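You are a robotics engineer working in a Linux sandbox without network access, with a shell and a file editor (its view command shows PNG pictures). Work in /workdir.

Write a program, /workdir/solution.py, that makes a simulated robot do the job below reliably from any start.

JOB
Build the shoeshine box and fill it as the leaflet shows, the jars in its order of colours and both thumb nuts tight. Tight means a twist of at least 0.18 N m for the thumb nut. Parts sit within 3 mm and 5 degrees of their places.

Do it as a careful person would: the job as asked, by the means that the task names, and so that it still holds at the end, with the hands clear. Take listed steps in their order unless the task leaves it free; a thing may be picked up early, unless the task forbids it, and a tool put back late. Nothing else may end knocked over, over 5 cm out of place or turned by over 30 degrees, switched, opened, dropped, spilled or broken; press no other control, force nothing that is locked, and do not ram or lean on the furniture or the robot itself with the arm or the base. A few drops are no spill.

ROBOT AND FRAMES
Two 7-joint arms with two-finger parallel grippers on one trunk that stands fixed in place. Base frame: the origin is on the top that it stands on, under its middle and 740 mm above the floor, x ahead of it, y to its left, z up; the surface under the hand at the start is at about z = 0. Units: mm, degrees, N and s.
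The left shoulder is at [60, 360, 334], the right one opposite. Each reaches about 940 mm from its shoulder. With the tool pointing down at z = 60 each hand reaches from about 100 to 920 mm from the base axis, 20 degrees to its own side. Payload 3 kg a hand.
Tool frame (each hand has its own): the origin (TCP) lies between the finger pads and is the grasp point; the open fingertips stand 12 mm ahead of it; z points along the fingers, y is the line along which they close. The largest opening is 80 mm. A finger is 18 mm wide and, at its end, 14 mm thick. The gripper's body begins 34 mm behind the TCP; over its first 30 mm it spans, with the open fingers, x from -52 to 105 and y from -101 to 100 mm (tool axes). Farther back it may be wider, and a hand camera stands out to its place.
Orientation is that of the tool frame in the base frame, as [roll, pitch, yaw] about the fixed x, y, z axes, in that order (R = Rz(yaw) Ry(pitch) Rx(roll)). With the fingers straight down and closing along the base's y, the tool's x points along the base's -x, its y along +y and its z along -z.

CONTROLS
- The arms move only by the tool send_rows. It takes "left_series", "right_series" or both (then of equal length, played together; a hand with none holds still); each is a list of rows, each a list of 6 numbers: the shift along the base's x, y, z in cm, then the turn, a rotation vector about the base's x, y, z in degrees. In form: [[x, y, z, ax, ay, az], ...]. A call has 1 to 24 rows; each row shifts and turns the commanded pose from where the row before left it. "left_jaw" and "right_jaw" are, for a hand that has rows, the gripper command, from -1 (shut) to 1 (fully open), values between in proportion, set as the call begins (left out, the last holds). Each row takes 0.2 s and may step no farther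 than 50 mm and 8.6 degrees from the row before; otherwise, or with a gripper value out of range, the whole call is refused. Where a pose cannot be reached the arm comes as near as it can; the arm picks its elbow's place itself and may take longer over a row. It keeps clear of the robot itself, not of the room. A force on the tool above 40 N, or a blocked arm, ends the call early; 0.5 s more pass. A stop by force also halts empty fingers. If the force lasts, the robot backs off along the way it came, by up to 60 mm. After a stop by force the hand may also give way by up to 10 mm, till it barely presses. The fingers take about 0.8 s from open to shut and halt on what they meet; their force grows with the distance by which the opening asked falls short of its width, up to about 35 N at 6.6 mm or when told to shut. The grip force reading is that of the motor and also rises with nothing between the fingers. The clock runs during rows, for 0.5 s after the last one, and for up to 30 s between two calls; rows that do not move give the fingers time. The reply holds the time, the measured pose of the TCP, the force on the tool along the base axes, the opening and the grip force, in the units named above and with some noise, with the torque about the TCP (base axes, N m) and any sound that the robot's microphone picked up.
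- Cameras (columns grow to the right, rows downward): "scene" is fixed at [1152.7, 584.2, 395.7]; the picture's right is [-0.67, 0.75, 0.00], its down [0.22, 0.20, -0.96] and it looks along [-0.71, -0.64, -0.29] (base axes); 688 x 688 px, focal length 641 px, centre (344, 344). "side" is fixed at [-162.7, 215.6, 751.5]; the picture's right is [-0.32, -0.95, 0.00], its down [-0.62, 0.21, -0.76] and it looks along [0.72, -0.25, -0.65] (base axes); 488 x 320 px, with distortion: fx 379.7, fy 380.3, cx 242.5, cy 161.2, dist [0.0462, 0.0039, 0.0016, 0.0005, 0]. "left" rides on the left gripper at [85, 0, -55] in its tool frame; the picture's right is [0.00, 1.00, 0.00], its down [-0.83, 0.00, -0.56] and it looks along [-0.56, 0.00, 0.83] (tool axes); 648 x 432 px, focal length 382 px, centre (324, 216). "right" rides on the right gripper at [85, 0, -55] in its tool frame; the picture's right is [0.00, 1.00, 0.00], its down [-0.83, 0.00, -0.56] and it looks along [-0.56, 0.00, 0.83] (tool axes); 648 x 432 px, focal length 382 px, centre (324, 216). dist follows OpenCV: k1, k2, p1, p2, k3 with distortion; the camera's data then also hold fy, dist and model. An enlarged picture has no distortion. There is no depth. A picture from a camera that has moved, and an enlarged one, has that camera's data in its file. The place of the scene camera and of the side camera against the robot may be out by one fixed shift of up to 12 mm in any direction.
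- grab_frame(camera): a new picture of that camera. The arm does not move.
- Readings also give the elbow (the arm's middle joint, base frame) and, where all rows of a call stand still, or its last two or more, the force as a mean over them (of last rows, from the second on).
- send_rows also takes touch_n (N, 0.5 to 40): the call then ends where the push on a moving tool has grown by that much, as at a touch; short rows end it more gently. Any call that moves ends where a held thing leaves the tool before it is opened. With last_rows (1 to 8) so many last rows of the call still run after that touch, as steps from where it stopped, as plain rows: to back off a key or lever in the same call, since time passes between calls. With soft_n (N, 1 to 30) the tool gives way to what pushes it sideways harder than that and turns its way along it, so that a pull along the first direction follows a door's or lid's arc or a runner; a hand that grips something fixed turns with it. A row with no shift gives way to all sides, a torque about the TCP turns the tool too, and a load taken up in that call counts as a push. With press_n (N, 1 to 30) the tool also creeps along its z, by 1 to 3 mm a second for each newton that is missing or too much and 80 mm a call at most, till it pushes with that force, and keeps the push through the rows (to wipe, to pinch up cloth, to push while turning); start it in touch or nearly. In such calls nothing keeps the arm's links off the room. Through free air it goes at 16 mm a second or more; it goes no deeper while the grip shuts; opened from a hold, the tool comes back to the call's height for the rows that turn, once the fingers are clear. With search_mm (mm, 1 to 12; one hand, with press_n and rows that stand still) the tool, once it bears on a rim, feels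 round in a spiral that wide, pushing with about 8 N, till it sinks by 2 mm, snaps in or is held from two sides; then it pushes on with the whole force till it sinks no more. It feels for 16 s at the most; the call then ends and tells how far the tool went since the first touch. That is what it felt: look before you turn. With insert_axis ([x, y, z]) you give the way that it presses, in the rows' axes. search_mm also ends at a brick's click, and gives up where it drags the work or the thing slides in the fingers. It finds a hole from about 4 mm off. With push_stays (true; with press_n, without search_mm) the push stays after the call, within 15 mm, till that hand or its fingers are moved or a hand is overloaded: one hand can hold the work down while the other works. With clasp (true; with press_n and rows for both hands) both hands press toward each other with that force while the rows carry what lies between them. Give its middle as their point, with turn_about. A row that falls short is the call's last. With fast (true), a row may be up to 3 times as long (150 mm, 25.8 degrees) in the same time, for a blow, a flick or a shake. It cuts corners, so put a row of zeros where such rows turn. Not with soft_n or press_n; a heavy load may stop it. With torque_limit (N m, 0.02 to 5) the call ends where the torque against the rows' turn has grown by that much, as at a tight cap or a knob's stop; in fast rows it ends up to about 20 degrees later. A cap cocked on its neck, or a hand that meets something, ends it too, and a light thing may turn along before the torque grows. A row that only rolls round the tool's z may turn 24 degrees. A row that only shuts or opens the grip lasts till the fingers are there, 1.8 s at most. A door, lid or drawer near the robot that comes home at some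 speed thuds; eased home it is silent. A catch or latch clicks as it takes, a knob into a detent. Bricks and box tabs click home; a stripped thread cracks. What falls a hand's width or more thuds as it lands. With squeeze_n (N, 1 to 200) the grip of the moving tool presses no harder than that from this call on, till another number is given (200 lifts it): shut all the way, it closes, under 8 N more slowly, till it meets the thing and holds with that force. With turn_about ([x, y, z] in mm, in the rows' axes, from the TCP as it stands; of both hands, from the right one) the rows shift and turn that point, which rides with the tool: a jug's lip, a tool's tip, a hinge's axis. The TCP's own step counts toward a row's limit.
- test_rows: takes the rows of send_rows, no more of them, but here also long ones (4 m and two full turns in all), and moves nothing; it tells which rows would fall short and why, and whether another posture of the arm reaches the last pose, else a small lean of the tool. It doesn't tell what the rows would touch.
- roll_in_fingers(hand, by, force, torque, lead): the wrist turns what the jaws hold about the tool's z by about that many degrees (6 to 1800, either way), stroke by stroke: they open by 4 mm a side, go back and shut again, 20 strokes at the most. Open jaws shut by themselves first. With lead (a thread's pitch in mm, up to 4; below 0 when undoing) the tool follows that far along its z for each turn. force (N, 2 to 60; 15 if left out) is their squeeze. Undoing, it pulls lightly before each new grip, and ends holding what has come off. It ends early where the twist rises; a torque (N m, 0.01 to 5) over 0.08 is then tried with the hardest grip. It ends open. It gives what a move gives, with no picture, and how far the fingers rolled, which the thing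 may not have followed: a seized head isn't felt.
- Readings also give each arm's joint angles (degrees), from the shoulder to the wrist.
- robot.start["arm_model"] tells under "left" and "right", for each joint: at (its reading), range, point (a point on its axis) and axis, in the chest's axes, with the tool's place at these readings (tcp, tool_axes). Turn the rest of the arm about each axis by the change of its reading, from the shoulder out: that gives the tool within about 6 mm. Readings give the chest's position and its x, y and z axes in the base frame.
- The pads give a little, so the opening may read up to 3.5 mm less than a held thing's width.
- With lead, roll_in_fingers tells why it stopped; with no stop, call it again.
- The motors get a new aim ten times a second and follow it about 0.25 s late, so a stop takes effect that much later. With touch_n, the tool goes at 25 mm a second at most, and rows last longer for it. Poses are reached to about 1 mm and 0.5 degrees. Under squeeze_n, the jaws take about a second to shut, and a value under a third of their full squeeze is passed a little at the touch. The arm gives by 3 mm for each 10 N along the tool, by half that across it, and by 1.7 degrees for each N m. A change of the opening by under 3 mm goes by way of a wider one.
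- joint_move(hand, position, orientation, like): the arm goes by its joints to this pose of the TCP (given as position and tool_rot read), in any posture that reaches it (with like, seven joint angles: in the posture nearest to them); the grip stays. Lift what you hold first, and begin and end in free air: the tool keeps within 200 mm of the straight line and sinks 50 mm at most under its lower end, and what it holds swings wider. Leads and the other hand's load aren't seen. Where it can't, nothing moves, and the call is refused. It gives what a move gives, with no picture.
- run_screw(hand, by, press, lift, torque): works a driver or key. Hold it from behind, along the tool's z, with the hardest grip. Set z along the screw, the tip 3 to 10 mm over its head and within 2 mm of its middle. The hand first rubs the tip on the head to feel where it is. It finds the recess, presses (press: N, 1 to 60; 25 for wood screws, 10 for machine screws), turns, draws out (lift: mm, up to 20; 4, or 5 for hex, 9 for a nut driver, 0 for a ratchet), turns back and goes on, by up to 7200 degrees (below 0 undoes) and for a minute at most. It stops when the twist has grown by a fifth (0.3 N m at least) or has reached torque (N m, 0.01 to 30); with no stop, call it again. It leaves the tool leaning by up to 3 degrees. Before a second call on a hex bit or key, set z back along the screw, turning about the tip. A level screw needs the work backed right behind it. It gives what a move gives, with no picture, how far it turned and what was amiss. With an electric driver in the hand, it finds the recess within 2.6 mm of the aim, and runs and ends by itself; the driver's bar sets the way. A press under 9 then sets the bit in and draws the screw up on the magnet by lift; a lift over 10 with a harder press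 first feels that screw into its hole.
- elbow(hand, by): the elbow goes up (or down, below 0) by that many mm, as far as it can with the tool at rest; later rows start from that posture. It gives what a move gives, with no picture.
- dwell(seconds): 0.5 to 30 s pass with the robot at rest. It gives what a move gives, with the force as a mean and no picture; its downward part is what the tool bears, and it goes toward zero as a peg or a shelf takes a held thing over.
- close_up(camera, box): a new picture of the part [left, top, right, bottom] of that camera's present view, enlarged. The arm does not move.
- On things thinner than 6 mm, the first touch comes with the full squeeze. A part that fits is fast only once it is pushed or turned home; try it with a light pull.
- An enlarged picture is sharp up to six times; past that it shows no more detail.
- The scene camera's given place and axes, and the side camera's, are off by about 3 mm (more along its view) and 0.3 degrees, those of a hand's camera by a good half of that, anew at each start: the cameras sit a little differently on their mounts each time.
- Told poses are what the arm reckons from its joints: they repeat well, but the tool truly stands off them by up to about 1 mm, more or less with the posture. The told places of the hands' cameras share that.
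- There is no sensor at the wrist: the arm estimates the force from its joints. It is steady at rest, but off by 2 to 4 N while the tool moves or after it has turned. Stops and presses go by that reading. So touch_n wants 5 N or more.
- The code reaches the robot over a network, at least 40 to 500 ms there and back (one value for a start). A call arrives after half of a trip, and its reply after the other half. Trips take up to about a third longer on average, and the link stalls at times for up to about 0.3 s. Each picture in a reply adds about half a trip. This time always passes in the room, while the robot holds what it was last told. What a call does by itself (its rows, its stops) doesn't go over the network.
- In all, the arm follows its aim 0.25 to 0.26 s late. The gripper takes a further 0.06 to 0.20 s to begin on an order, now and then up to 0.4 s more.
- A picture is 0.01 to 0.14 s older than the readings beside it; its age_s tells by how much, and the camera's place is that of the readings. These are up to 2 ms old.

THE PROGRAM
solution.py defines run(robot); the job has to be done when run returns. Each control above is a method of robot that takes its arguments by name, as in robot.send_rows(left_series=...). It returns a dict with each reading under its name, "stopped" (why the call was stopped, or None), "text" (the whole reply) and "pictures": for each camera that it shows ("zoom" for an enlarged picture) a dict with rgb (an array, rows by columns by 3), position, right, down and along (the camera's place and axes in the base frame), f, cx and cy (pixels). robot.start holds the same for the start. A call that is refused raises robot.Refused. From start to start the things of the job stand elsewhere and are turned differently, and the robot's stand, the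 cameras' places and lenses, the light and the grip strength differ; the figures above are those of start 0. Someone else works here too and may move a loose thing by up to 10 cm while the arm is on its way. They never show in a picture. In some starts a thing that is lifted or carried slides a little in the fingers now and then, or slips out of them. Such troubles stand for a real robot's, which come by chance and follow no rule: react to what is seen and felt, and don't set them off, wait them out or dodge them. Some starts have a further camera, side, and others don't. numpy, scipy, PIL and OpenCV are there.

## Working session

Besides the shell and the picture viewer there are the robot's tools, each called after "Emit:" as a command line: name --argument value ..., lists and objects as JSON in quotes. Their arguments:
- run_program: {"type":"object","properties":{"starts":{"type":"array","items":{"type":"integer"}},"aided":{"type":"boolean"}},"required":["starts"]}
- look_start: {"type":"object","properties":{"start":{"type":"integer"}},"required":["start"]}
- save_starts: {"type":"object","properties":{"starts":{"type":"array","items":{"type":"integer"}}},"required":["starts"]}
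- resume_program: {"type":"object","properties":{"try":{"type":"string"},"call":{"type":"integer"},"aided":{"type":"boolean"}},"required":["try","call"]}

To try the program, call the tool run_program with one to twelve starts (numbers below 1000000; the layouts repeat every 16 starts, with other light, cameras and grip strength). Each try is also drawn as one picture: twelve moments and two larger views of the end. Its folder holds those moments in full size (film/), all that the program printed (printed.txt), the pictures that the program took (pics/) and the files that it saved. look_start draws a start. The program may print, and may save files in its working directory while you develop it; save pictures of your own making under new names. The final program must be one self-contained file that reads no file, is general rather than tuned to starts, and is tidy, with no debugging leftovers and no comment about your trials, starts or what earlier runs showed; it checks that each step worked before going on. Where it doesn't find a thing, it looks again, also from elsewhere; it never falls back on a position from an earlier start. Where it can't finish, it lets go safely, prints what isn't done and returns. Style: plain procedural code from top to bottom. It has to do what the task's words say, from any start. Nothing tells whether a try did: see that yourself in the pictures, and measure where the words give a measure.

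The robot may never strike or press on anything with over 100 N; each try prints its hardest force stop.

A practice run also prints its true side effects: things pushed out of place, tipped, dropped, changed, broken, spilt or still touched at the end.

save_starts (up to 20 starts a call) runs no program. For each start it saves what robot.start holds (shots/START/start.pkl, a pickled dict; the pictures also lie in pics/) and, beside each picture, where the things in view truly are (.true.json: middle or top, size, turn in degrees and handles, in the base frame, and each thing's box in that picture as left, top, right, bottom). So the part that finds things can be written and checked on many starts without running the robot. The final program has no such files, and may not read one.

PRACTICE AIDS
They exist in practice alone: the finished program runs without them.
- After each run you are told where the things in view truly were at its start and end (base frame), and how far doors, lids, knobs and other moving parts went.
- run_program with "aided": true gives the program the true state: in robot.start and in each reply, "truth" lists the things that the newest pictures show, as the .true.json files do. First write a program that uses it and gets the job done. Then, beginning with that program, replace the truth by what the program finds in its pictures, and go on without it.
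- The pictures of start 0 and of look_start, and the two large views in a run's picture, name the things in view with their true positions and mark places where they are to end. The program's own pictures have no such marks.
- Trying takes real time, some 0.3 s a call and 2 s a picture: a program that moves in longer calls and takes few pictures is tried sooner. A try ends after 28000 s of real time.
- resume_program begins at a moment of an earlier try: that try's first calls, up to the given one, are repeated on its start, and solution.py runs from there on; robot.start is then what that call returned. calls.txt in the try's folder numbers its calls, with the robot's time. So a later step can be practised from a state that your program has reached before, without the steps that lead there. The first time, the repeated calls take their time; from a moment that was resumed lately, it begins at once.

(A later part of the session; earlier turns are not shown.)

```bash
cd /workdir/dev; cat p5_job.py
```

```text
# ---------------------------------------------------------------- the kit

def grips(width, wide, loose, z, xs=(0,), ys=(0,), yaws=(0,), tilts=(0,), slants=(0,), back=0):
    """Poses of the tool on a part, best first, with the openings that hold it, take it and let it go.

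    With a slant the hand comes leaning to one side, and the part rocks into line as the fingers shut.
    """
    return [{"width": width, "wide": wide, "loose": loose, "tilt": tilt,
             "pose": shift(x, y, z) @ pointing_down(yaw, tilt) @ shift(z=-back),
             "approach": shift(x, y, z) @ turn(x=slant) @ pointing_down(yaw, tilt) @ shift(z=-back)}
            for slant, x, y, yaw, tilt in product(slants, xs, ys, yaws, tilts)]


def handling(rest, turns, entry=0, stop=0, span=0, choices=()):
    """What handling a kind of part needs.

    rest: its height as laid out; turns: how many turns about its upright leave it the same;
    entry, stop: how far above its seat it enters its place and is let go; span: how far out its fitting ends lie.
    """
    return {"rest": rest, "turns": [turn(z=360 * k / turns) for k in range(turns)], "grips": choices,
            "entry": entry, "stop": stop, "ends": lattice((-span, span), (0,), (0,))}


KINDS = {
    "frame": handling(0, 2),
    "leaflet": handling(2, 1),
    "jar holder": handling(9, 2, 10, 0, 104, [
        *grips(56, 68, 64, 15, [28]), *grips(24, 38, 32, 16, [34, -34], yaws=[90], tilts=[0, 20, -15]),
        *grips(56, 72, 62, 8, [0, 30, -30], tilts=[0, 20, -15], slants=[0, 12, -12], back=7)]),
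    "brush holder": handling(9, 2, 10, 0, 104, [
        *grips(56, 67, 59, 18, [33]), *grips(7, 22, 14, 18, [20], [24.5, -24.5]),
        *grips(7, 26, 14, 18, [0, 30, -30], [24.5, -24.5], tilts=[0, 20, -15], slants=[0, 15, -15])]),
    "jar": handling(9, 24, 16, 0, 0, [
        *grips(45, 60, 52, 33, tilts=[0, 20]), *grips(45, 62, 52, 26, tilts=range(-175, 180, 10))]),
    "dauber": handling(9, 24, 16, 0, 0, [
        *grips(24.6, 42, 36, 84), *grips(24.6, 42, 36, 83, tilts=range(-75, 80, 10), back=5)]),
    "brush": handling(9, 2, 16, 0, 55, grips(40, 56, 47, 32.5, [0, 20, -20], tilts=[15, 0, 30], slants=[0, 12, -12])),
    "end panel": handling(9, 2, 56, 0, 70, [
        *grips(6, 24, 14, 104, [-20], tilts=[25]), *grips(6, 30, 14, 104, [0], tilts=[25, 0, -15], slants=[0, 20, -20])]),
    "side panel": handling(9, 2, 56, 22, 124, [
        *grips(6, 24, 9.5, 40, [56], tilts=[20]),
        *grips(6, 26, 9.5, 48, [40, 0, -40], tilts=[20, 0], slants=[0, 20, -20])]),
    "top bar": handling(17, 2, 26, 0, 112, [
        *grips(44, 58, 58, 9, [20, -20, 55, -55], tilts=[20]),
        *grips(44, 60, 58, 6, [20, -20], tilts=[0, 20], slants=[0, 12, -12], back=8)]),
    "nut": handling(9, 12, 6.5, 0, 0, [
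        *grips(26, 38, 38, 14.5, yaws=[15]), *grips(26, 38, 38, 9.5, yaws=[15], tilts=range(-175, 180, 10), back=7)]),
    "footrest": handling(12, 1, 10.5, 0, 35, grips(36, 52, 52, 27, [-18], yaws=[0, 180], slants=[0, 15, -15])),
}
# Where each hand looks first, and for what: name, kind and paint.
LOOKOUTS = [
    ("left", 510, 230, [("jar holder", "jar holder", "wood"), ("brush holder", "brush holder", "wood"),
                        ("black jar", "jar", "black"), ("red jar", "jar", "red"), ("blue jar", "jar", "blue"),
                        ("brush", "brush", "pale wood"),
                        ("first dauber", "dauber", "bristle"), ("second dauber", "dauber", "bristle")]),
    ("left", 350, 60, [("leaflet", "leaflet", "paper")]),
    ("right", 480, -110, [("frame", "frame", "wood")]),
    ("right", 510, -410, [("top bar", "top bar", "wood"), ("footrest", "footrest", "iron"),
                          ("first nut", "nut", "brass"), ("second nut", "nut", "brass"),
                          ("first side panel", "side panel", "dark wood"),
                          ("second side panel", "side panel", "dark wood"),
                          ("first end panel", "end panel", "dark wood"),
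                          ("second end panel", "end panel", "dark wood")]),
]
COLOURS = ("black", "red", "blue")
IN_SIGHT = (340, -420), (640, 400)   # the corners of the stretch of table that a hand can look straight down on
PLAN_DISCS = carry(turn(x=LEAFLET_SLOPE), lattice((99.5, 126.5, 153.5), (31,), (0,)))

# How far things may be off when they are fitted: three shifts and three turns.
AFAR = (4, 4, 3, 0.3, 0.3, 3)
LYING = (4, 4, 0.6, 0.3, 0.3, 3)
FALLEN = (5, 5, 6, 8, 8, 8)
HELD = (2, 0.5, 2, 0.5, 3, 0.7)
SEATED = (1.5, 1.5, 1.5, 0.7, 0.7)
FRAME = (1.2, 1.2, 0.5, 0.1, 0.1, 0.3)
SCENE = (1, 1, 1, 0.04, 0.04, 0.04)
PLAIN = 0.6     # a likeness that leaves no doubt
FOUND = 0.35    # the least from afar
SEEN = 0.4      # from near by
FAINT = 0.27    # and between the fingers
THREAD = 7.5    # how far a nut runs down its rod
PITCH = 1.0
TIGHT = 0.22    # N m, with a margin over what the job asks


def steps_for(colours):
    """The leaflet's steps: each part's name and its place on the frame."""
    return [("jar holder", shift(0, -36, 14)), ("brush holder", shift(0, 36, 14)),
            *[(colour + " jar", shift(x, -36, 14)) for colour, x in zip(colours, (-68, 0, 68))],
            ("brush", shift(0, 36, 14)), ("first dauber", shift(-85, 36, 14)), ("second dauber", shift(85, 36, 14)),
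            ("first end panel", shift(129, 0, 14) @ turn(z=90)), ("second end panel", shift(-129, 0, 14) @ turn(z=90)),
            ("first side panel", shift(0, 75, 14)), ("second side panel", shift(0, -75, 14)),
            ("top bar", shift(0, 0, 136)),
            ("first nut", shift(112, 0, 148 + THREAD)), ("second nut", shift(-112, 0, 148 + THREAD)),
            ("footrest", shift(0, 0, 137.5))]


def kind_of(name):
    return KINDS[things[name]["kind"]]


def middle_of(name):
    corners = shape_of(name)["corners"]
    return (corners.min(axis=0) + corners.max(axis=0)) / 2


def radius_of(name):
    return min(length(shape_of(name)["corners"][:, :2]).max(), 120)


def is_round(name):
    return len(kind_of(name)["turns"]) > 2


def resting(name, pose, x, y, z):
    """The shift that brings a thing's middle from this pose to above x and y, and its lowest point to z."""
    middle, corners = carry(pose, middle_of(name)), carry(pose, shape_of(name)["corners"])
    return shift(x - middle[0], y - middle[1], z - corners[:, 2].min())


def nearest_turn(name, pose, other):
    """Of the poses that a thing can't be told from this one, the nearest to the other."""
    return min((pose @ spin for spin in kind_of(name)["turns"]), key=lambda like: length(difference(other, like)[3:]))


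# ---------------------------------------------------------------- finding things

def search(views, name, x, y, reach):
    """Looks for a thing that stands as it was laid out, around a place in the views. Returns its likeness."""
    yaws = np.arange(0, 360 / len(kind_of(name)["turns"]), np.degrees(5 / radius_of(name)))
    poses = [shift(x, y, kind_of(name)["rest"]) @ turn(z=yaw) for yaw in yaws]
    offsets = lattice(np.arange(-reach, reach, 4), np.arange(-reach, reach, 4), (0,))
    score = settle_on_best(views, name, scan(views, name, poses, offsets, 2, 6), AFAR, 6)
    if abs(pose_of(name)[2, 3] - kind_of(name)["rest"]) < 4:
        things[name]["pose"] = at_height(levelled(pose_of(name)), kind_of(name)["rest"])
    return score


def search_fallen(views, name, x, y, reach):
    """Looks for a part that may lie tipped, or on something else. Returns its likeness."""
    tips = product([0], (0, 25, 50, 70, 90, 110, 135, 160, 180)) if is_round(name) else product(
        (0, -12, 12, -26, 26, -42, 42), (0, 20, 42) if len(kind_of(name)["turns"]) == 2 else (0, -20, 20, -42, 42))
    yaws = np.arange(0, 360, np.degrees(8 / length(shape_of(name)["corners"] - middle_of(name)).max()))
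    poses = [turn(z=yaw) @ turn(y=pitch) @ turn(x=roll) for pitch, roll in tips for yaw in yaws]
    offsets = lattice(np.arange(-reach, reach, 5), np.arange(-reach, reach, 5), (5, 25, 60))
    finds = scan(views, name, [resting(name, pose, x, y, 0) @ pose for pose in poses], offsets, 3, 20)
    settle_on_best(views, name, [pose_of(name)] + finds, FALLEN, 8)
    return settle_on_best(views, name, [pose_of(name)], FALLEN, 4)


def call_hand(robot, y):
    """Picks the empty hand that is best placed to work there, and takes the other out of its way."""
    def cost(hand):
        load = sum(thing["on"] == hand for thing in things.values())
        return 1e4 * load + abs(y + 80 - PARKED[hand][1, 3]) + 280 * is_parked(hand)
    hand = min(HANDS, key=cost)
    park(robot, other_hand(hand))
    return hand


def locate(robot, name):
    """Looks for a thing where it was last, then around there, then over the rest of the table."""
    attach(name, None)
    last = pose_of(name)
    places = [last[:2, 3] + step for step in ((0, 0), (0, 130), (0, -130))] + [lookout[1:3] for lookout in LOOKOUTS]
    for x, y in np.clip(places, *IN_SIGHT):
        hand = call_hand(robot, y)
        views = look_over(robot, hand, x, y, 420)
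        score = search(views, name, x, y, 180)
        if score < PLAIN and kind_of(name)["grips"] and search_fallen(views, name, x, y, 170) > FAINT:
            x, y, _ = carry(pose_of(name), middle_of(name))
            score = search_fallen(look_over(robot, hand, *np.clip((x, y), *IN_SIGHT), 310) + views, name, x, y, 25)
        if score > FOUND:
            things[name]["pose"] = nearest_turn(name, pose_of(name), last)
            return True
        things[name]["pose"] = last
    return False


def read_colours(robot):
    """The order of the jars' colours in the leaflet's plan, or None."""
    x, y, _ = carry(pose_of("leaflet"), PLAN_DISCS[1])
    for distance in (340, 420):
        views = look_over(robot, call_hand(robot, y), x + 70, y, distance)
        if settle_on_best(views, "leaflet", [pose_of("leaflet")], AFAR, 6) > SEEN:
            for view in views:
                discs = colours_at(view, project(view, carry(pose_of("leaflet"), PLAN_DISCS))[0][None])[0]
                redness = (discs[:, 0] - discs[:, 2]) / discs.sum(axis=1)
                if np.diff(np.sort(redness)).min() > 0.08:
                    return [("blue", "black", "red")[rank] for rank in np.argsort(np.argsort(redness))]
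        locate(robot, "leaflet")
    return None


def calibrate_scene(robot):
    """Finds the scene camera's true place from the things that the hands have found."""
    parts = [name for name in things if not things[name]["on"]]
    view = zoom(robot, "scene", np.vstack([carry(pose_of(name), shape_of(name)["corners"]) for name in parts]))
    results = []
    for guess in lattice((-9, 0, 9), (-9, 0, 9), (0,)):
        mounts["scene"] = shift(*guess)
        fit([view], {"scene": (8, 8, 8, 0.3, 0.3, 0.3)}, 9)
        results.append((sum(support(view, name)[0] for name in parts), mounts["scene"]))
    mounts["scene"] = max(results, key=lambda result: result[0])[1]


def survey(robot):
    """Finds everything of the job. Returns what is missing, if anything is."""
    for hand, x, y, wanted in LOOKOUTS:
        park(robot, other_hand(hand))
        views = look_over(robot, hand, x, y, 450)
        if np.allclose(mounts[hand], np.eye(4)):
            calibrate_mount(robot, hand)
        for name, kind, paint in wanted:
            things[name] = {"kind": kind, "paint": paint, "on": None, "pose": shift(x, y)}
            if search(views, name, x, y, 220) < FOUND:
                things[name]["pose"] = shift(x - 40, y)
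                if not locate(robot, name):
                    return name
    if pose_of("frame")[:3, 0] @ pose_of("leaflet")[:3, 0] < 0:
        things["frame"]["pose"] = pose_of("frame") @ turn(z=180)
    calibrate_scene(robot)
    return None


# ---------------------------------------------------------------- taking a part

def ease(hand, name, part, grip, width, obstacles):
    """How well the hand can grip a part at this pose: by the room around it and the turn and lean of its wrist."""
    tool, points = part @ grip, hand_model(width)["skin"]
    if lean(tool) < 110:
        return -1000
    fingers, body = carry(tool, points[points[:, 2] > -33]), carry(tool, points[points[:, 2] <= -33])
    room = body[:, 2].min() - BOARD
    pinch = fingers[:, 2].min() - min(carry(part, shape_of(name)["corners"])[:, 2].min(), BOARD) - 1
    if room < 0:
        return -500 + room
    room = min(room, gap(obstacles, body, 14))
    pinch = min(pinch, *(distance_to(other, fingers).min() for other in things
                         if other != name and things[other]["on"] != hand))
    twist = abs(difference(pointing_down(WRIST_MIDDLE[hand]), tool)[5])
    strain = twist / 30 + max(twist - 110, 0) + max(150 - lean(tool), 0) / 5
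    return room + 5 * min(room - 6, 0) + 5 * min(pinch + 1, 0) - strain


def plan_grip(robot, hand, name, target, blocked):
    """The grip, and which of the part's like turns to take where it lies and where it goes.

    The last is None where the part has to be set upright and gripped anew.
    Poses of the tool at which it was blocked before are shunned.
    """
    kind, obstacles = kind_of(name), surroundings(hand, but=name)
    plans = []
    for rank, grip in enumerate(kind["grips"]):
        endings = [(ease(hand, name, shift(z=kind["stop"]) @ target @ spin, grip["pose"], grip["loose"], obstacles), spin)
                   for spin in kind["turns"]]
        if lean(pose_of(name)) > 5 or length(difference(pose_of(name), things[name]["home"])[:3]) > 15:
            endings.append((-10 - abs(grip["tilt"]) / 2, None))
        value, there = max(endings, key=lambda ending: ending[0])
        for here in kind["turns"]:
            tool = pose_of(name) @ here @ grip["approach"]
            shunned = sum(max(30 - length(difference(tool, other)) / 2, 0) for other in blocked)
            plans.append((ease(hand, name, pose_of(name) @ here, grip["approach"], grip["wide"] + 6, obstacles)
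                          + value - shunned - 3 * rank ** 0.4, tool, grip, here, there))
        if max(plan[0] for plan in plans) > 18:
            break
    plans.sort(key=lambda plan: -plan[0])
    return next((plan for plan in plans[:12] if in_reach(robot, hand, plan[1])), plans[0])[2:]


def levelled(pose):
    return shift(*pose[:3, 3]) @ turn(z=heading(pose))


def holds(hand, name):
    width = things[name]["grip"]["width"]
    return abs(opening(hand) - width) < 3 + 0.15 * width


def take(robot, hand, name, blocked):
    """Measures the part from two sides, grips it and lifts it. Tells whether that worked."""
    grip = things[name]["grip"]
    spread = LYING if lean(pose_of(name)) < 1 and abs(pose_of(name)[2, 3] - kind_of(name)["rest"]) < 2 else FALLEN
    cross_over(robot, hand, shift(z=130) @ pose_of(name) @ grip["approach"] @ shift(y=40), grip["wide"])
    views = [snap(robot, hand)]
    travel(robot, hand, drawn_back(name, 45))
    views.append(snap(robot, hand))
    guesses = [shift(*guess) @ pose_of(name) for guess in lattice((0, -5, 5), (0, -5, 5), (0,))]
    if settle_on_best(views, name, guesses, spread, 6) < SEEN:
        return False
    goal = drawn_back(name, 0)
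    move(robot, hand, [drawn_back(name, 25), goal], 5, touch_n=10)
    if length(difference(tool_pose(hand), goal)) > 4:
        blocked.append(goal)
    elif settle_on_best([snap(robot, hand)], name, [pose_of(name)], LYING, 4) > FAINT:
        trim(robot, hand, goal, lattice((-30, 30), (0,), (0,)), 1.2)
        set_jaws(robot, hand, 0)
        if holds(hand, name):
            things[name].update(on=hand, pose=inverse(grip["pose"]))
            lift(robot, hand, 30, 8)
            if holds(hand, name):
                return True
        else:
            blocked.append(goal)
    let_go(robot, hand, name, None)
    return False


def drawn_back(name, distance):
    """The tool at its grip on a part, drawn up by that much along the faces that it is to hold."""
    grip = things[name]["grip"]
    closing = (pose_of(name) @ grip["pose"])[:3, 1]
    return shift(*distance * ((0, 0, 1) - closing[2] * closing)) @ pose_of(name) @ grip["approach"]


def let_go(robot, hand, name, carrier):
    set_jaws(robot, hand, max(things[name]["grip"]["loose"], opening(hand)))
    attach(name, carrier)
    lift(robot, hand, 45, 15)


# ---------------------------------------------------------------- putting a part in its place

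def frame_support(view):
    """The share of the edges of the frame and the parts on it that the view bears out, and their length."""
    scores, extents = np.array([support(view, name) for name in things if "frame" in (name, things[name]["on"])]).T
    return (scores @ extents + 30) / (extents.sum() + 30), extents.sum()


def measure(robot, hand, name, guesses, spread):
    """Measures a part against the frame with the hand's camera and the scene camera.

    Returns its likeness, or None if the frame isn't where it was.
    """
    corners = np.vstack([carry(pose_of(thing), shape_of(thing)["corners"]) for thing in ("frame", name)])
    views = [snap(robot, hand), zoom(robot, "scene", corners)]
    fit(views[1:], {"frame": (2, 2, 0.1, 0.05, 0.05, 0.5)}, 6)
    if frame_support(views[1])[0] < SEEN:
        return None
    both = {"frame": FRAME, "scene": SCENE} if frame_support(views[0])[1] > 350 else {}
    if both:
        things["frame"]["pose"] = at_height(levelled(pose_of("frame")), 0.5 * pose_of("frame")[2, 3])
        fit(views, both, 4)
    settle_on_best(views, name, guesses, spread, 5)
    fit(views, {name: spread, **both}, 2)
    return likeness(views, name)


def held_spread(name):
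    """HELD, which is in the tool's axes, in the axes of the part."""
    return np.sqrt(np.reshape(HELD, (2, 3)) ** 2 @ things[name]["pose"][:3, :3] ** 2).ravel()


def slid_poses(hand, name, swings):
    """How a part may have slid and swung between the pads, beginning with how it was last seen there."""
    gripped = inverse(things[name]["grip"]["pose"])
    across, _, along, _, swung, _ = difference(np.eye(4), things[name]["pose"] @ inverse(gripped))
    poses = [shift(z=z) @ tool_pose(hand) @ shift(across + x, 0, along) @ turn(y=swung + swing) @ gripped
             for z, x, swing in product((0, -6, -12, -18, -24), (0, -5, 5), swings)]
    return [pose for pose in poses if pose is poses[0] or pinched(hand, name, pose)]


def pinched(hand, name, pose):
    """Whether the fingers reach a part at this pose."""
    points = carry(inverse(tool_pose(hand)) @ pose, shape_of(name)["skin"])
    return np.any((np.abs(points[:, 0]) < 10) & (points[:, 2] < 12))


def measure_held(robot, hand, name):
    """Measures the part in the hand against the frame. Returns its likeness, or None if the frame has moved."""
    for swings in ((0, -6, 6), (0, -15, 15, -25, 25, -35, 35, -45, 45)):
        score = measure(robot, hand, name, slid_poses(hand, name, swings), held_spread(name)) if holds(hand, name) else 0
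        if not score or score > SEEN:
            break
    return score if holds(hand, name) else 0


def lower(robot, hand, depth):
    return move(robot, hand, [shift(z=-depth) @ tool_pose(hand)], 2.5, touch_n=10)


def feel_round(robot, hand, sway):
    """Sinks by 6 mm, or till it touches, going round in small circles."""
    shares = np.linspace(0, 1, 25)
    sways = 2 * sway * np.sin(np.pi * shares).clip(0, 0.5)
    phases = 8 * np.pi * shares
    way = np.zeros((len(shares), 6))
    way[:, [0, 1, 5]] = sways[:, None] * np.column_stack([np.cos(phases), np.sin(phases), 0.6 * np.sin(1.5 * phases)])
    way[:, 2] = -6 * shares
    return send(robot, hand, np.diff(way, axis=0), touch_n=10)


def sink(robot, hand, depth):
    """Lowers the held part by that much and a little more, feeling round where it catches."""
    bottom = tool_pose(hand)[2, 3] - depth - 2
    lower(robot, hand, max(depth + 2, 0))
    for sway in (0.7, 1.4):
        if tool_pose(hand)[2, 3] > bottom + 4.5:
            lift(robot, hand, 3, 3)
            if not feel_round(robot, hand, sway):
                lower(robot, hand, tool_pose(hand)[2, 3] - bottom)


def put(robot, hand, name, place):
    """Carries the held part to its place and lowers it in. Tells whether it went in."""
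    entry, stop, ends = (kind_of(name)[key] for key in ("entry", "stop", "ends"))
    inside, tries = stop if entry < 20 else entry - 8, 0

    def goal(height):
        return shift(z=height) @ pose_of("frame") @ place @ inverse(things[name]["pose"])

    def heights():
        return carry(inverse(pose_of("frame") @ place) @ pose_of(name), ends)[:, 2]

    cross_over(robot, hand, goal(entry + 20))
    for _ in range(22):
        score = measure_held(robot, hand, name)
        if score is None and locate(robot, "frame"):
            park(robot, other_hand(hand))
            cross_over(robot, hand, goal(entry + 20))
        elif not score or score < FAINT:
            return False
        elif tries and heights().max() < inside + 3.5:
            if heights().mean() > stop + 1.5:
                sink(robot, hand, heights().mean() - stop)
            return True
        elif length(difference(tool_pose(hand), goal(entry + 6))) > 5:
            move(robot, hand, [goal(max(heights().mean(), entry + 8)), goal(entry + 6)], 12)
        else:
            aim = shift(*carry(turn(z=110 * tries), (tries > 1, 0, 0))) @ goal(entry + 2)
            move(robot, hand, [aim])
            trim(robot, hand, aim, carry(things[name]["pose"], ends), 0.7)
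            if not tries or not feel_round(robot, hand, 1.3):
                lower(robot, hand, heights().mean() - inside + 2)
            tries += 1
    return False


def set_down(robot, hand, name):
    """Puts the held part back where it was laid out, as nearly upright as the hand can set it, and lets go."""
    home, grip, obstacles = things[name]["home"], inverse(things[name]["pose"]), surroundings(hand)
    poses = [home @ spin @ grip @ turn(y=tilt) @ inverse(grip)
             for spin in kind_of(name)["turns"] for tilt in (0, -10, 10, -20, 20, -90, 90, -100, 100)]
    poses = [resting(name, pose, *carry(home, middle_of(name))[:2], home[2, 3]) @ pose for pose in poses]
    poses.sort(key=lambda pose: lean(pose) / 2 - ease(hand, name, pose, grip, things[name]["grip"]["loose"], obstacles))
    goal = next((pose for pose in poses[:12] if in_reach(robot, hand, pose @ grip)), poses[0]) @ grip
    cross_over(robot, hand, shift(z=40) @ goal)
    sink(robot, hand, tool_pose(hand)[2, 3] - goal[2, 3])
    let_go(robot, hand, name, None)


def sits(name, place):
    """Whether a part is at its place."""
    seat = nearest_turn(name, pose_of("frame") @ place, pose_of(name))
    pose, middle = inverse(seat) @ pose_of(name), middle_of(name)
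    return (length(carry(pose, middle) - middle) < 3 and carry(pose, kind_of(name)["ends"])[:, 2].max() < 4.5
            and lean(pose) < 4.5 and (is_round(name) or abs(heading(pose)) < 4.5))


def inspect(robot, hand, name, place):
    """Looks at a part from two sides. Returns whether it sits at its place, and whether it was seen at all."""
    attach(name, "frame")
    spread = (*SEATED, np.degrees(1.5 / radius_of(name)))
    for aside in (45, -90):
        cross_over(robot, hand, tool_pose(hand) @ shift(y=aside))
        guesses = [nearest_turn(name, pose_of("frame") @ place, pose_of(name)), pose_of(name)]
        seen = (measure(robot, hand, name, guesses, spread) or 0) > SEEN
        if seen and sits(name, place):
            return True, True
    return False, seen


def bring(robot, hand, name, place, blocked):
    """Takes a part and puts it in its place, or else sets it down to be taken anew. Tells whether it was put in."""
    grip, here, there = plan_grip(robot, hand, name, pose_of("frame") @ place, blocked)
    things[name].update(grip=grip, pose=things[name]["pose"] @ here)
    if not take(robot, hand, name, blocked):
        return False
    if there is not None and put(robot, hand, name, place @ there):
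        let_go(robot, hand, name, "frame")
        return True
    if opening(hand) > 2:
        set_down(robot, hand, name)
    return False


def install(robot, name, place):
    """Brings a part to its place, over again if it is gone, slips or sits badly. Tells whether it is there."""
    things[name]["home"], blocked = pose_of(name), []
    for _ in range(8):
        hand, seen = call_hand(robot, pose_of(name)[1, 3]), False
        if sits(name, place) or bring(robot, hand, name, place, blocked):
            done, seen = inspect(robot, hand, name, place)
            if done:
                return True
        if not seen and not locate(robot, name):
            break
    return False


# ---------------------------------------------------------------- tightening a nut

def stroke(robot, hand, angle):
    """Grips the nut, turns on and lets go. Returns the twist with which the nut stood fast, or None if it followed.

    The opening changes only where the pads ride over the nut's corners. The arm's twist reading has
    an offset, so it is taken against the reading with the fingers open.
    """
    set_jaws(robot, hand, 0)
    moments, widths = [], []
    for part in (angle - 20, 10, 10):
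        axis, rows = tool_pose(hand)[:3, 2], 3 + part // 24
        send(robot, hand, [np.concatenate([axis * PITCH / 360, axis]) * part / rows] * rows)
        moments.append(readings[hand + "_moment"][2])
        widths.append(opening(hand))
    set_jaws(robot, hand, 36)
    return max(moments) - readings[hand + "_moment"][2] if np.ptp(widths) > 0.15 else None


def tighten(robot, name, place):
    """Runs a nut down from the start of its thread. Tells whether it is down and stands fast in three strokes running."""
    hand = call_hand(robot, pose_of(name)[1, 3])
    yaw = WRIST_MIDDLE[hand] + 60 + (heading(pose_of(name)) + 15 - WRIST_MIDDLE[hand]) % 30
    start = at_height(shift(*pose_of(name)[:2, 3]), (pose_of("frame") @ place)[2, 3] + 14.5) @ pointing_down(yaw)
    travel(robot, hand, shift(z=20) @ start, 36)
    turned, twists, tight = 0, [], False
    while not tight and turned < 2 * 360 * THREAD / PITCH:
        move(robot, hand, [shift(z=-min(turned * PITCH / 360, THREAD)) @ start], 5)
        angle = 30 if twists else 150
        twist = stroke(robot, hand, angle)
        twists = [] if twist is None else twists + [twist]
        tight = len(twists) >= 3 and sorted(twists)[-2] > TIGHT
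        turned += angle
    lift(robot, hand, 45, 15)
    return inspect(robot, hand, name, shift(z=-THREAD) @ place)[0] and tight


def begin(robot):
    for store in (things, mounts, readings):
        store.clear()
    note(robot.start)
    mounts.update({camera: np.eye(4) for camera in (*HANDS, "scene")})
    things.update({hand + " hand": {"kind": "hand", "on": hand, "pose": np.eye(4)} for hand in HANDS})


def run(robot):
    begin(robot)
    missing = survey(robot)
    colours = None if missing else read_colours(robot)
    print(missing, colours)
    park(robot, "right")
    travel(robot, "left", shift(*pose_of("frame")[:2, 3], 190) @ pointing_down(WRIST_MIDDLE["left"]) @ shift(x=40), 80)
    measure(robot, "left", "frame", [], FRAME)
    for name, place in steps_for(colours):
        if not install(robot, name, place) or (things[name]["kind"] == "nut" and not tighten(robot, name, place)):
            print("Not done:", name)
            break
    for hand in HANDS:
        park(robot, hand)
```

```bash
cd /workdir/dev; cat p1_shapes.py p1b_models.py p2_fit.py
```

```text
"""Builds the shoeshine box and fills it as its leaflet shows.

Every part is found and measured by fitting a wire model of it to the edges in
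the cameras' pictures. Poses are 4 x 4 matrices; units are mm, degrees and N.
"""
from functools import lru_cache
from itertools import product

import cv2
import numpy as np
from scipy.spatial import ConvexHull, cKDTree
from scipy.spatial.transform import Rotation

HANDS = ("left", "right")


# ---------------------------------------------------------------- poses

def shift(x=0.0, y=0.0, z=0.0):
    pose = np.eye(4)
    pose[:3, 3] = x, y, z
    return pose


def turn(x=0.0, y=0.0, z=0.0):
    pose = np.eye(4)
    pose[:3, :3] = Rotation.from_rotvec([x, y, z], degrees=True).as_matrix()
    return pose


def inverse(pose):
    return np.linalg.inv(pose)


def carry(pose, points):
    points = np.asarray(points, float)
    return (points.reshape(-1, 3) @ pose[:3, :3].T + pose[:3, 3]).reshape(points.shape)


def difference(start, end):
    """The shift and the rotation vector that lead from one pose to another."""
    spin = Rotation.from_matrix(end[:3, :3] @ start[:3, :3].T).as_rotvec(degrees=True)
    return np.concatenate([end[:3, 3] - start[:3, 3], spin])


def length(vector):
    return np.linalg.norm(vector, axis=-1)


def heading(pose):
    return np.degrees(np.arctan2(pose[1, 0], pose[0, 0]))


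def lean(pose):
    return np.degrees(np.arccos(np.clip(pose[2, 2], -1, 1)))


# ---------------------------------------------------------------- wire models
# A piece is (lines, tubes, solids): straight edges, upright cylinders whose
# outline depends on the view, and the corners of convex bodies that hide things.

def loop(outline, z):
    corners = [(x, y, z) for x, y in outline]
    return list(zip(corners, corners[1:] + corners[:1])), [], []


def circle(x, y, radius, sides=32):
    angles = np.arange(sides) * 2 * np.pi / sides
    return [(x + radius * np.cos(a), y + radius * np.sin(a)) for a in angles]


def rectangle(x0, x1, y0, y1):
    return [(x0, y0), (x1, y0), (x1, y1), (x0, y1)]


def bulk(outline, z0, z1):
    return [], [], [[(x, y, z) for x, y in outline for z in (z0, z1)]]


def prism(outline, z0, z1):
    uprights = [((x, y, z0), (x, y, z1)) for x, y in outline]
    return loop(outline, z0)[0] + loop(outline, z1)[0] + uprights, [], bulk(outline, z0, z1)[2]


def tube(x, y, radius, z0, z1):
    return [], [(x, y, radius, z0, z1)], bulk(circle(x, y, radius, 20), z0, z1)[2]


def board(outlines):
    """An upright board with a bevel round its top and its foot; outlines are (half length, half width, height)."""
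    rings = [np.add(outlines[0], (-1, -1, -1)), *outlines, np.add(outlines[-1], (-1, -1, 1))]
    corners = np.array([[(*corner, z) for corner in rectangle(-x, x, -y, y)] for x, y, z in rings])
    lines = [line for k in (0, 1, -2, -1) for line in zip(corners[k], np.roll(corners[k], 1, axis=0))]
    return lines + list(zip(corners[1:-2].reshape(-1, 3), corners[2:-1].reshape(-1, 3))), [], [corners.reshape(-1, 3)]


def stood_up(piece, angle):
    lines, _, solids = piece
    return list(carry(turn(x=angle), lines)), [], [carry(turn(x=angle), s) for s in solids]


def skin(corners):
    """Points some 3 mm apart on the faces of a convex body."""
    points = []
    for a, b, c in corners[ConvexHull(corners).simplices]:
        u, v = np.meshgrid(*(np.linspace(0, 1, int(length(side) / 3) + 2) for side in (b - a, c - a)))
        inside = u + v <= 1
        points.append(a + np.outer(u[inside], b - a) + np.outer(v[inside], c - a))
    points = np.vstack(points)
    return points[np.unique((points // 3) @ [1, 1e3, 1e6], return_index=True)[1]]


def sample(lines):
    """Points under 1 mm apart on straight lines, with their directions and the lengths that they stand for."""
    starts, ends = np.array(lines, float).reshape(-1, 2, 3).transpose(1, 0, 2)
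    sizes = length(ends - starts)
    counts = (sizes / 0.83).astype(int) + 1
    line = np.repeat(np.arange(len(sizes)), counts)
    shares = (np.cumsum(counts)[line] - np.arange(len(line)) - 0.5) / counts[line]
    runs = (ends - starts)[line]
    return ends[line] - shares[:, None] * runs, runs / sizes[line, None], (sizes / counts)[line]


def model(pieces, rounded=None):
    """Joins pieces; rounded is a convex body without edges that shows only its outline."""
    solids = [np.array(solid, float) for piece in pieces for solid in piece[2]]
    return {"edges": sample([line for piece in pieces for line in piece[0]]),
            "tubes": [t for piece in pieces for t in piece[1]], "rounded": rounded,
            "solids": [np.unique(ConvexHull(s).equations.round(4), axis=0) for s in solids],
            "corners": np.vstack(solids), "skin": np.vstack([skin(solid) for solid in solids])}


def frame_model():
    post = [(0, 0), (22, 0), (22, 7.55), (15, 7.55), (15, 14.35), (22, 14.35),
            (22, 22), (14.35, 22), (14.35, 15), (7.55, 15), (7.55, 22), (0, 22)]
    blocks = [(0, 22, 0, 7.55), (0, 7.55, 0, 22), (0, 15, 0, 15), (14.35, 22, 14.35, 22)]
    pieces = [board([(140, 86, 1), (140, 86, 13)])]
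    for sx in (-1, 1):
        pieces += [tube(sx * 112, 0, 3, 14, 160), loop(circle(sx * 112, 0, 3), 147)]
        for sy in (-1, 1):
            outlines = [[(sx * (140 - x), sy * (86 - y)) for x, y in outline]
                        for outline in [post] + [rectangle(*block) for block in blocks]]
            pieces += [tube(sx * 104, sy * 36, 3, 14, 22), (prism(outlines[0], 14, 70)[0], [], [])]
            pieces += [bulk(outline, 14, 70) for outline in outlines[1:]]
    return model(pieces)


def plate_model(half_length, half_width, height, holes, pockets=()):
    outlines = [circle(x, 0, radius) for x, radius in holes] + list(pockets)
    return model([prism(rectangle(-half_length, half_length, -half_width, half_width), 0, height)]
                 + [loop(outline, height) for outline in outlines])


def brush_model():
    angles = np.radians([90 * quarter + a for quarter in range(4) for a in np.linspace(0.01, 89.99, 6)])
    ways = np.column_stack([np.cos(angles), np.sin(angles)])
    middles = np.sign(ways) * (48.4, 6)
    back = np.array([(x, y, z) for z, radius in ((22, 13), (23, 14), (34, 14), (37, 13.5), (39.2, 12), (40, 10))
                     for x, y in middles + radius * ways])
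    return model([([], [], [back]), bulk(middles + 10 * ways, 0, 22)], back)


def dauber_model():
    tuft = np.array([(x, y, z) for radius, z in ((10.3, 86.3), (11.5, 101.5)) for x, y in circle(0, 0, radius, 24)])
    return model([tube(0, 0, 5.8, 0, 78), loop(circle(0, 0, 5.8), 0.3), tube(0, 0, 12.4, 78, 86),
                  loop(circle(0, 0, 12.4), 78), loop(circle(0, 0, 12.4), 86), ([], [], [tuft])], tuft)


def footrest_model():
    half = [(-72, 0), (-66, 15), (-57, 20), (-48, 21), (-18, 16.2), (30, 27.7), (54, 24), (66, 13.5)]
    sole = half + [(72, 0)] + [(x, -y) for x, y in half[:0:-1]]
    ribs = [(-62.3, 14), (-53.7, 17), (-45, 17), (-36.3, 15.5), (3.9, 17.7), (12.9, 19.8),
            (21.9, 22), (30.9, 23.8), (39.9, 22.7), (48.9, 21.3), (57.9, 17.3)]
    pieces = [loop(sole, 31.25), loop(sole, 23.2)]
    pieces += [loop(rectangle(x - 1.25, x + 1.25, -y, y), 32) for x, y in ribs]
    for side in (-1, 1):
        pieces += [bulk([(x, y) for x, y in sole if side * (x + 18) >= 0], 23.2, 31.25),
                   tube(35 * side, 0, 8.5, 10.5, 24), tube(35 * side, 0, 3.8, 0, 10.5)]
    return model(pieces)


@lru_cache(maxsize=64)
def hand_model(width):
    pieces = [bulk(rectangle(-21, 21, -101, 101), -100, -34), bulk(rectangle(-53, -29, -18, 18), -80, -43),
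              bulk(rectangle(70, 110, -13, 13), -80, -48), bulk(circle(0, 0, 50, 12), -220, -100)]
    edges = [[(8.7, 9.5, -5.5), (8.7, 9.5, 10)], [(8.7, 14.47, -5.5), (8.7, 14.3, 10)],
             [(8.7, 1, 10.05), (8.7, 9, 10.05)], [(8.7, 8.07, -5.5), (-8, 8.07, -5.5)],
             [(-8.7, 1, -5.5), (-8.7, 8, -5.5)], [(8.7, 15.86, -5.5), (10.5, 25.1, -22)]]
    pad = bulk(rectangle(-8.7, 8.7, 0, 14.4), -5.5, 11.5)[2][0]
    shank = [(side * x, y, z) for side in (-1, 1) for x, y, z in
             [(8.7, 8.1, -5.5), (8.7, 15.8, -5.5), (10.5, 18, -22), (10.5, 25, -22), (10.5, 18, -34), (10.5, 25, -34)]]
    for side in (-1, 1):
        finger = np.diag([1, side, 1, 1]) @ shift(y=width / 2)
        pieces.append((list(carry(finger, edges)), [], [carry(finger, pad), carry(finger, shank)]))
    return model(pieces)


LEAFLET_SLOPE = 60.5
MODELS = {
    "frame": frame_model(),
    "jar holder": plate_model(114, 28, 16, [(-104, 3.25), (-68, 23.3), (0, 23.3), (68, 23.3), (104, 3.25)]),
    "brush holder": plate_model(114, 28, 16, [(-104, 3.25), (-85, 6.25), (85, 6.25), (104, 3.25)],
                                [rectangle(-63.5, 63.5, -21, 21)]),
    "top bar": plate_model(136, 22, 12, [(-112, 3.3), (-35, 4), (35, 4), (112, 3.3)]),
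    "side panel": model([board([(124, 3, 1), (124, 3, 49)])]),
    "end panel": model([board([(70.5, 3, 1), (70.5, 3, 60), (24.5, 3, 121)])]),
    "jar": model([tube(0, 0, 22.7, 0, 32), tube(0, 0, 22.5, 33, 47.4), loop(circle(0, 0, 22.5, 48), 47.4),
                  loop(circle(0, 0, 22.7, 48), 8.6), loop(circle(0, 0, 22.7, 48), 27)]),
    "dauber": dauber_model(),
    "brush": brush_model(),
    "nut": model([prism(circle(0, 0, 13.45, 12), 5, 14), loop(circle(0, 0, 3), 14), tube(0, 0, 7, 0, 5)]),
    "footrest": footrest_model(),
    "leaflet": model([stood_up(piece, LEAFLET_SLOPE) for piece in (
        (loop(rectangle(-211, 211, 0, 299), 0)[0], [], bulk(rectangle(-211, 211, 0, 299), -3, 0)[2]),
        loop(rectangle(71, 182, 13.5, 81.5), 0))]),
}


# ---------------------------------------------------------------- what is known

things = {}     # name: its kind, what it is on (a hand, "frame" or None) and its pose on that
mounts = {}     # camera: how it truly sits, against its told place
readings = {}   # the newest readings of the robot


def tool_pose(hand):
    pose = shift(*readings[hand + "_position"])
    pose[:3, :3] = Rotation.from_euler("xyz", readings[hand + "_tool_rot"], degrees=True).as_matrix()
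    return pose


def opening(hand):
    return readings[hand + "_gripper_width"]


def carrier_pose(carrier, view=None):
    if carrier in HANDS:
        return view["tools"][carrier] if view else tool_pose(carrier)
    return things[carrier]["pose"] if carrier else np.eye(4)


def pose_of(name, view=None):
    """A thing's pose in the base frame, now or when the view was taken."""
    return carrier_pose(things[name]["on"], view) @ things[name]["pose"]


def shape_of(name, view=None):
    thing = things[name]
    if thing["kind"] == "hand":
        return hand_model(round(view["openings"][thing["on"]] if view else opening(thing["on"])))
    return MODELS[thing["kind"]]


def attach(name, carrier):
    """From now on the thing moves with that carrier."""
    things[name].update(pose=inverse(carrier_pose(carrier)) @ pose_of(name), on=carrier)


# ---------------------------------------------------------------- pictures

CAMERA_PLACE = np.array([85.0, 0.0, -55.0])
CAMERA_SLANT = 34.2
CAMERA_SEAT = shift(*CAMERA_PLACE) @ turn(y=-CAMERA_SLANT) @ turn(z=90)


def make_view(picture, camera):
    told = shift(*picture["position"])
    told[:3, :3] = Rotation.from_matrix(np.column_stack([picture[k] for k in ("right", "down", "along")])).as_matrix()
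    if camera in HANDS:
        told = tool_pose(camera) @ CAMERA_SEAT
    image = cv2.GaussianBlur(np.asarray(picture["rgb"], np.float32), (0, 0), 0.7)
    smooth = cv2.blur(image, (1, 7))
    return {"camera": camera, "image": image, "grain": np.median(length(smooth[:, 2:] - smooth[:, :-2])) / 2,
            "f": picture["f"], "centre": np.array([picture["cx"], picture["cy"]]) - 0.5, "told": told,
            "tools": {hand: tool_pose(hand) for hand in HANDS}, "openings": {hand: opening(hand) for hand in HANDS}}


def eye_pose(view):
    return view["told"] @ mounts[view["camera"]]


def project(view, points):
    """Pixels and depths of points."""
    local = carry(inverse(eye_pose(view)), points)
    depth = np.maximum(local[..., 2], 1e-3)
    return view["centre"] + view["f"] * local[..., :2] / depth[..., None], depth


def in_picture(view, pixels, margin=3):
    inside = (pixels >= margin) & (pixels < np.array(view["image"].shape[1::-1]) - 1 - margin)
    return inside[..., 0] & inside[..., 1]


def colours_at(view, pixels):
    pixels = pixels.astype(np.float32)
    return cv2.remap(view["image"], pixels[..., 0], pixels[..., 1], cv2.INTER_LINEAR, borderMode=cv2.BORDER_REPLICATE)


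def hidden(points, eye, shape, pose, margin):
    """Which points the shape, grown by the margin, hides from the eye."""
    points, eye = carry(inverse(pose), points), carry(inverse(pose), eye)
    result = np.zeros(len(points), bool)
    for planes in shape["solids"]:
        outside = points @ planes[:, :3].T + planes[:, 3] - margin
        slope = (eye - points) @ planes[:, :3].T + 1e-9
        crossing = -outside / slope
        enters = np.where(slope < 0, crossing, 0).max(axis=1).clip(0)
        leaves = np.where(slope > 0, crossing, 1).min(axis=1)
        result |= (enters < leaves) & (leaves < 1)
    return result


def wire(shape, pose, eye):
    """Points, directions and lengths of a shape's edge samples, with its outlines as the eye sees them."""
    lines, local = [], carry(inverse(pose), eye)
    for x, y, radius, z0, z1 in shape["tubes"]:
        distance = np.hypot(local[0] - x, local[1] - y)
        if distance > radius:
            angles = np.arctan2(local[1] - y, local[0] - x) + np.array([-1, 1]) * np.arccos(radius / distance)
            lines += [[(x + radius * np.cos(a), y + radius * np.sin(a), z) for z in (z0, z1)] for a in angles]
    if shape["rounded"] is not None:
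        rays = shape["rounded"] - local
        rays = rays @ np.linalg.svd(rays.mean(axis=0)[None])[2].T
        ring = shape["rounded"][ConvexHull(rays[:, 1:] / rays[:, :1]).vertices]
        lines += zip(ring, np.roll(ring, 1, axis=0))
    points, tangents, spans = map(np.concatenate, zip(shape["edges"], sample(lines)))
    return carry(pose, points), tangents @ pose[:3, :3].T, spans


def covered(view, points, name, by_itself):
    """Which of a thing's points other things hide in the view."""
    pixels = project(view, points)[0]
    result = np.zeros(len(points), bool)
    for other in things:
        shape, pose = shape_of(other, view), pose_of(other, view)
        corners, depth = project(view, carry(pose, shape["corners"]))
        near = np.all((pixels > corners.min(0) - 9) & (pixels < corners.max(0) + 9), axis=1) | (depth.min() < 1)
        near &= ~result
        if near.any() and (by_itself or other != name):
            margin = -0.12 if other == name else 0.6 if things[other]["kind"] == "hand" else -0.3
            result[near] = hidden(points[near], eye_pose(view)[:3, 3], shape, pose, margin)
    return result


def visible_edges(view, name):
    """A thing's edge samples that the view shows, some five pixels apart; those of a rare direction are worth more."""
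    points, tangents, spans = wire(shape_of(name, view), pose_of(name, view), eye_pose(view)[:3, 3])
    pixels, depth = project(view, points)
    along = project(view, points + 0.1 * tangents)[0] - pixels
    run = length(along) * 10 * spans
    index = np.flatnonzero((np.diff(np.cumsum(run) // 5, prepend=0) > 0) & in_picture(view, pixels) & (depth > 20))
    index = index[~covered(view, points[index], name, True)]
    along = along[index] / length(along[index])[:, None]
    scale = view["f"] / depth[index]
    extent = np.maximum(run[index], 5) / scale
    alike = np.square(np.square(np.square(along @ along.T))) @ extent
    return {"points": points[index], "pixels": pixels[index], "along": along, "across": along[:, ::-1] * [1, -1],
            "scale": scale, "extent": extent, "worth": extent * np.sqrt(60 / (alike + 8))}


def faintest(view, colours):
    """The change of colour a pixel below which grain and shading can pass for an edge."""
    return 0.4 + 2 * view["grain"] + 0.016 * colours.mean(axis=-1)


def edge_candidates(view, edges, reach):
    """Offsets (pixels) and strengths (0 to 1) of the picture's edges across each sample, within reach (mm)."""
    half = int(min(reach * edges["scale"].max(), 70)) + 4
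    steps = np.arange(-half, half + 1)
    lines = edges["pixels"][:, None] + steps[:, None] * edges["across"][:, None]
    profile = np.mean([colours_at(view, lines + side * edges["along"][:, None]) for side in (-3, -1.5, 0, 1.5, 3)], 0)
    slope = length(profile[:, 2:] - profile[:, :-2]) / 2
    before, here, after = slope[:, :-2], slope[:, 1:-1], slope[:, 2:]
    offsets = steps[2:-2] + (0.5 * (after - before) / np.maximum(2 * here - before - after, 1e-6)).clip(-0.5, 0.5)
    contrast = here / faintest(view, profile[:, 2:-2])
    rival = cv2.dilate(here, np.ones((1, 9), np.uint8))
    strength = contrast ** 3 / (1 + contrast ** 3) * (here / (rival + 1e-6)) ** 2
    strength *= (here >= before) & (here > after) & in_picture(view, lines[:, 2:-2], 1)
    return offsets, strength


def support(view, name, slack=0.5):
    """The share of a thing's visible edges that the picture bears out, and their length (mm)."""
    edges = visible_edges(view, name)
    if len(edges["points"]) < 4:
        return 0.0, 0.0
    offsets, strength = edge_candidates(view, edges, 2 * slack)
    width = np.hypot(slack * edges["scale"], 0.8)[:, None]
    found = (strength * np.exp(-0.5 * (offsets / width) ** 2)).max(axis=1)
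    return float(np.average(found, weights=edges["worth"])), float(edges["extent"].sum())


# ---------------------------------------------------------------- fitting models to pictures

def edge_equations(view, name, unknowns, reach):
    """How each unknown moves a thing's edge samples across the picture, and what lies there."""
    edges = visible_edges(view, name)
    if len(edges["points"]) < 3:
        return None
    slant = ((edges["pixels"] - view["centre"]) * edges["across"]).sum(axis=1) / view["f"]
    pull = edges["scale"][:, None] * np.column_stack([edges["across"], -slant]) @ eye_pose(view)[:3, :3].T
    rows = np.zeros((len(pull), len(unknowns), 6))
    for column, mover in enumerate(unknowns):
        if mover in (name, things[name]["on"], view["camera"]):
            sign, axes = (1, pose_of(mover, view)) if mover in things else (-1, eye_pose(view))
            arm, force = carry(inverse(axes), edges["points"]), pull @ axes[:3, :3]
            rows[:, column] = sign * np.hstack([force, np.radians(np.cross(arm, force))])
    offsets, strength = edge_candidates(view, edges, reach)
    return {"rows": rows.reshape(len(pull), -1), "offsets": offsets, "strength": strength,
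            "scale": edges["scale"], "share": edges["worth"] / (12 + 15 / edges["scale"])}


def fit(views, spreads, reach):
    """Moves things (and the scene camera) till the wire models lie on the pictures' edges.

    spreads tells for each how far it may be off: three shifts and three turns, in its own axes.
    Returns how unsure each of these still is.
    """
    unknowns = list(spreads)
    names = [name for name, thing in things.items() if name in spreads or thing["on"] in spreads] or list(things)
    stiffness = 1 / np.concatenate([spreads[name] for name in unknowns]) ** 2
    total = np.zeros(len(stiffness))
    for span in (reach, max(reach / 2.5, 1.0), 0.8):
        blocks = [edge_equations(view, name, unknowns, span) for view in views for name in names]
        step = np.zeros(len(total))
        for blur in np.geomspace(span / 2, max(span / 8, 0.15), 10):
            matrix, vector = np.diag(stiffness), -stiffness * total
            for block in filter(None, blocks):
                width = np.hypot(blur * block["scale"], 0.7)[:, None]
                miss = block["offsets"] - (block["rows"] @ step)[:, None]
                votes = block["strength"] * np.exp(-0.5 * (miss / width) ** 2)
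                vote = votes.sum(axis=1) + 1e-9
                weight = vote / (vote + 0.25) * block["share"] / ((0.15 * block["scale"]) ** 2 + 0.35 ** 2)
                matrix += block["rows"].T @ (weight[:, None] * block["rows"])
                vector += block["rows"].T @ (weight * (votes * block["offsets"]).sum(axis=1) / vote)
            step = np.linalg.solve(matrix, vector)
        total += step
        for name, change in zip(unknowns, step.reshape(-1, 6)):
            store, key = (things[name], "pose") if name in things else (mounts, name)
            store[key] = store[key] @ shift(*change[:3]) @ turn(*change[3:])
    return dict(zip(unknowns, np.sqrt(np.diag(np.linalg.inv(matrix))).reshape(-1, 6)))
```

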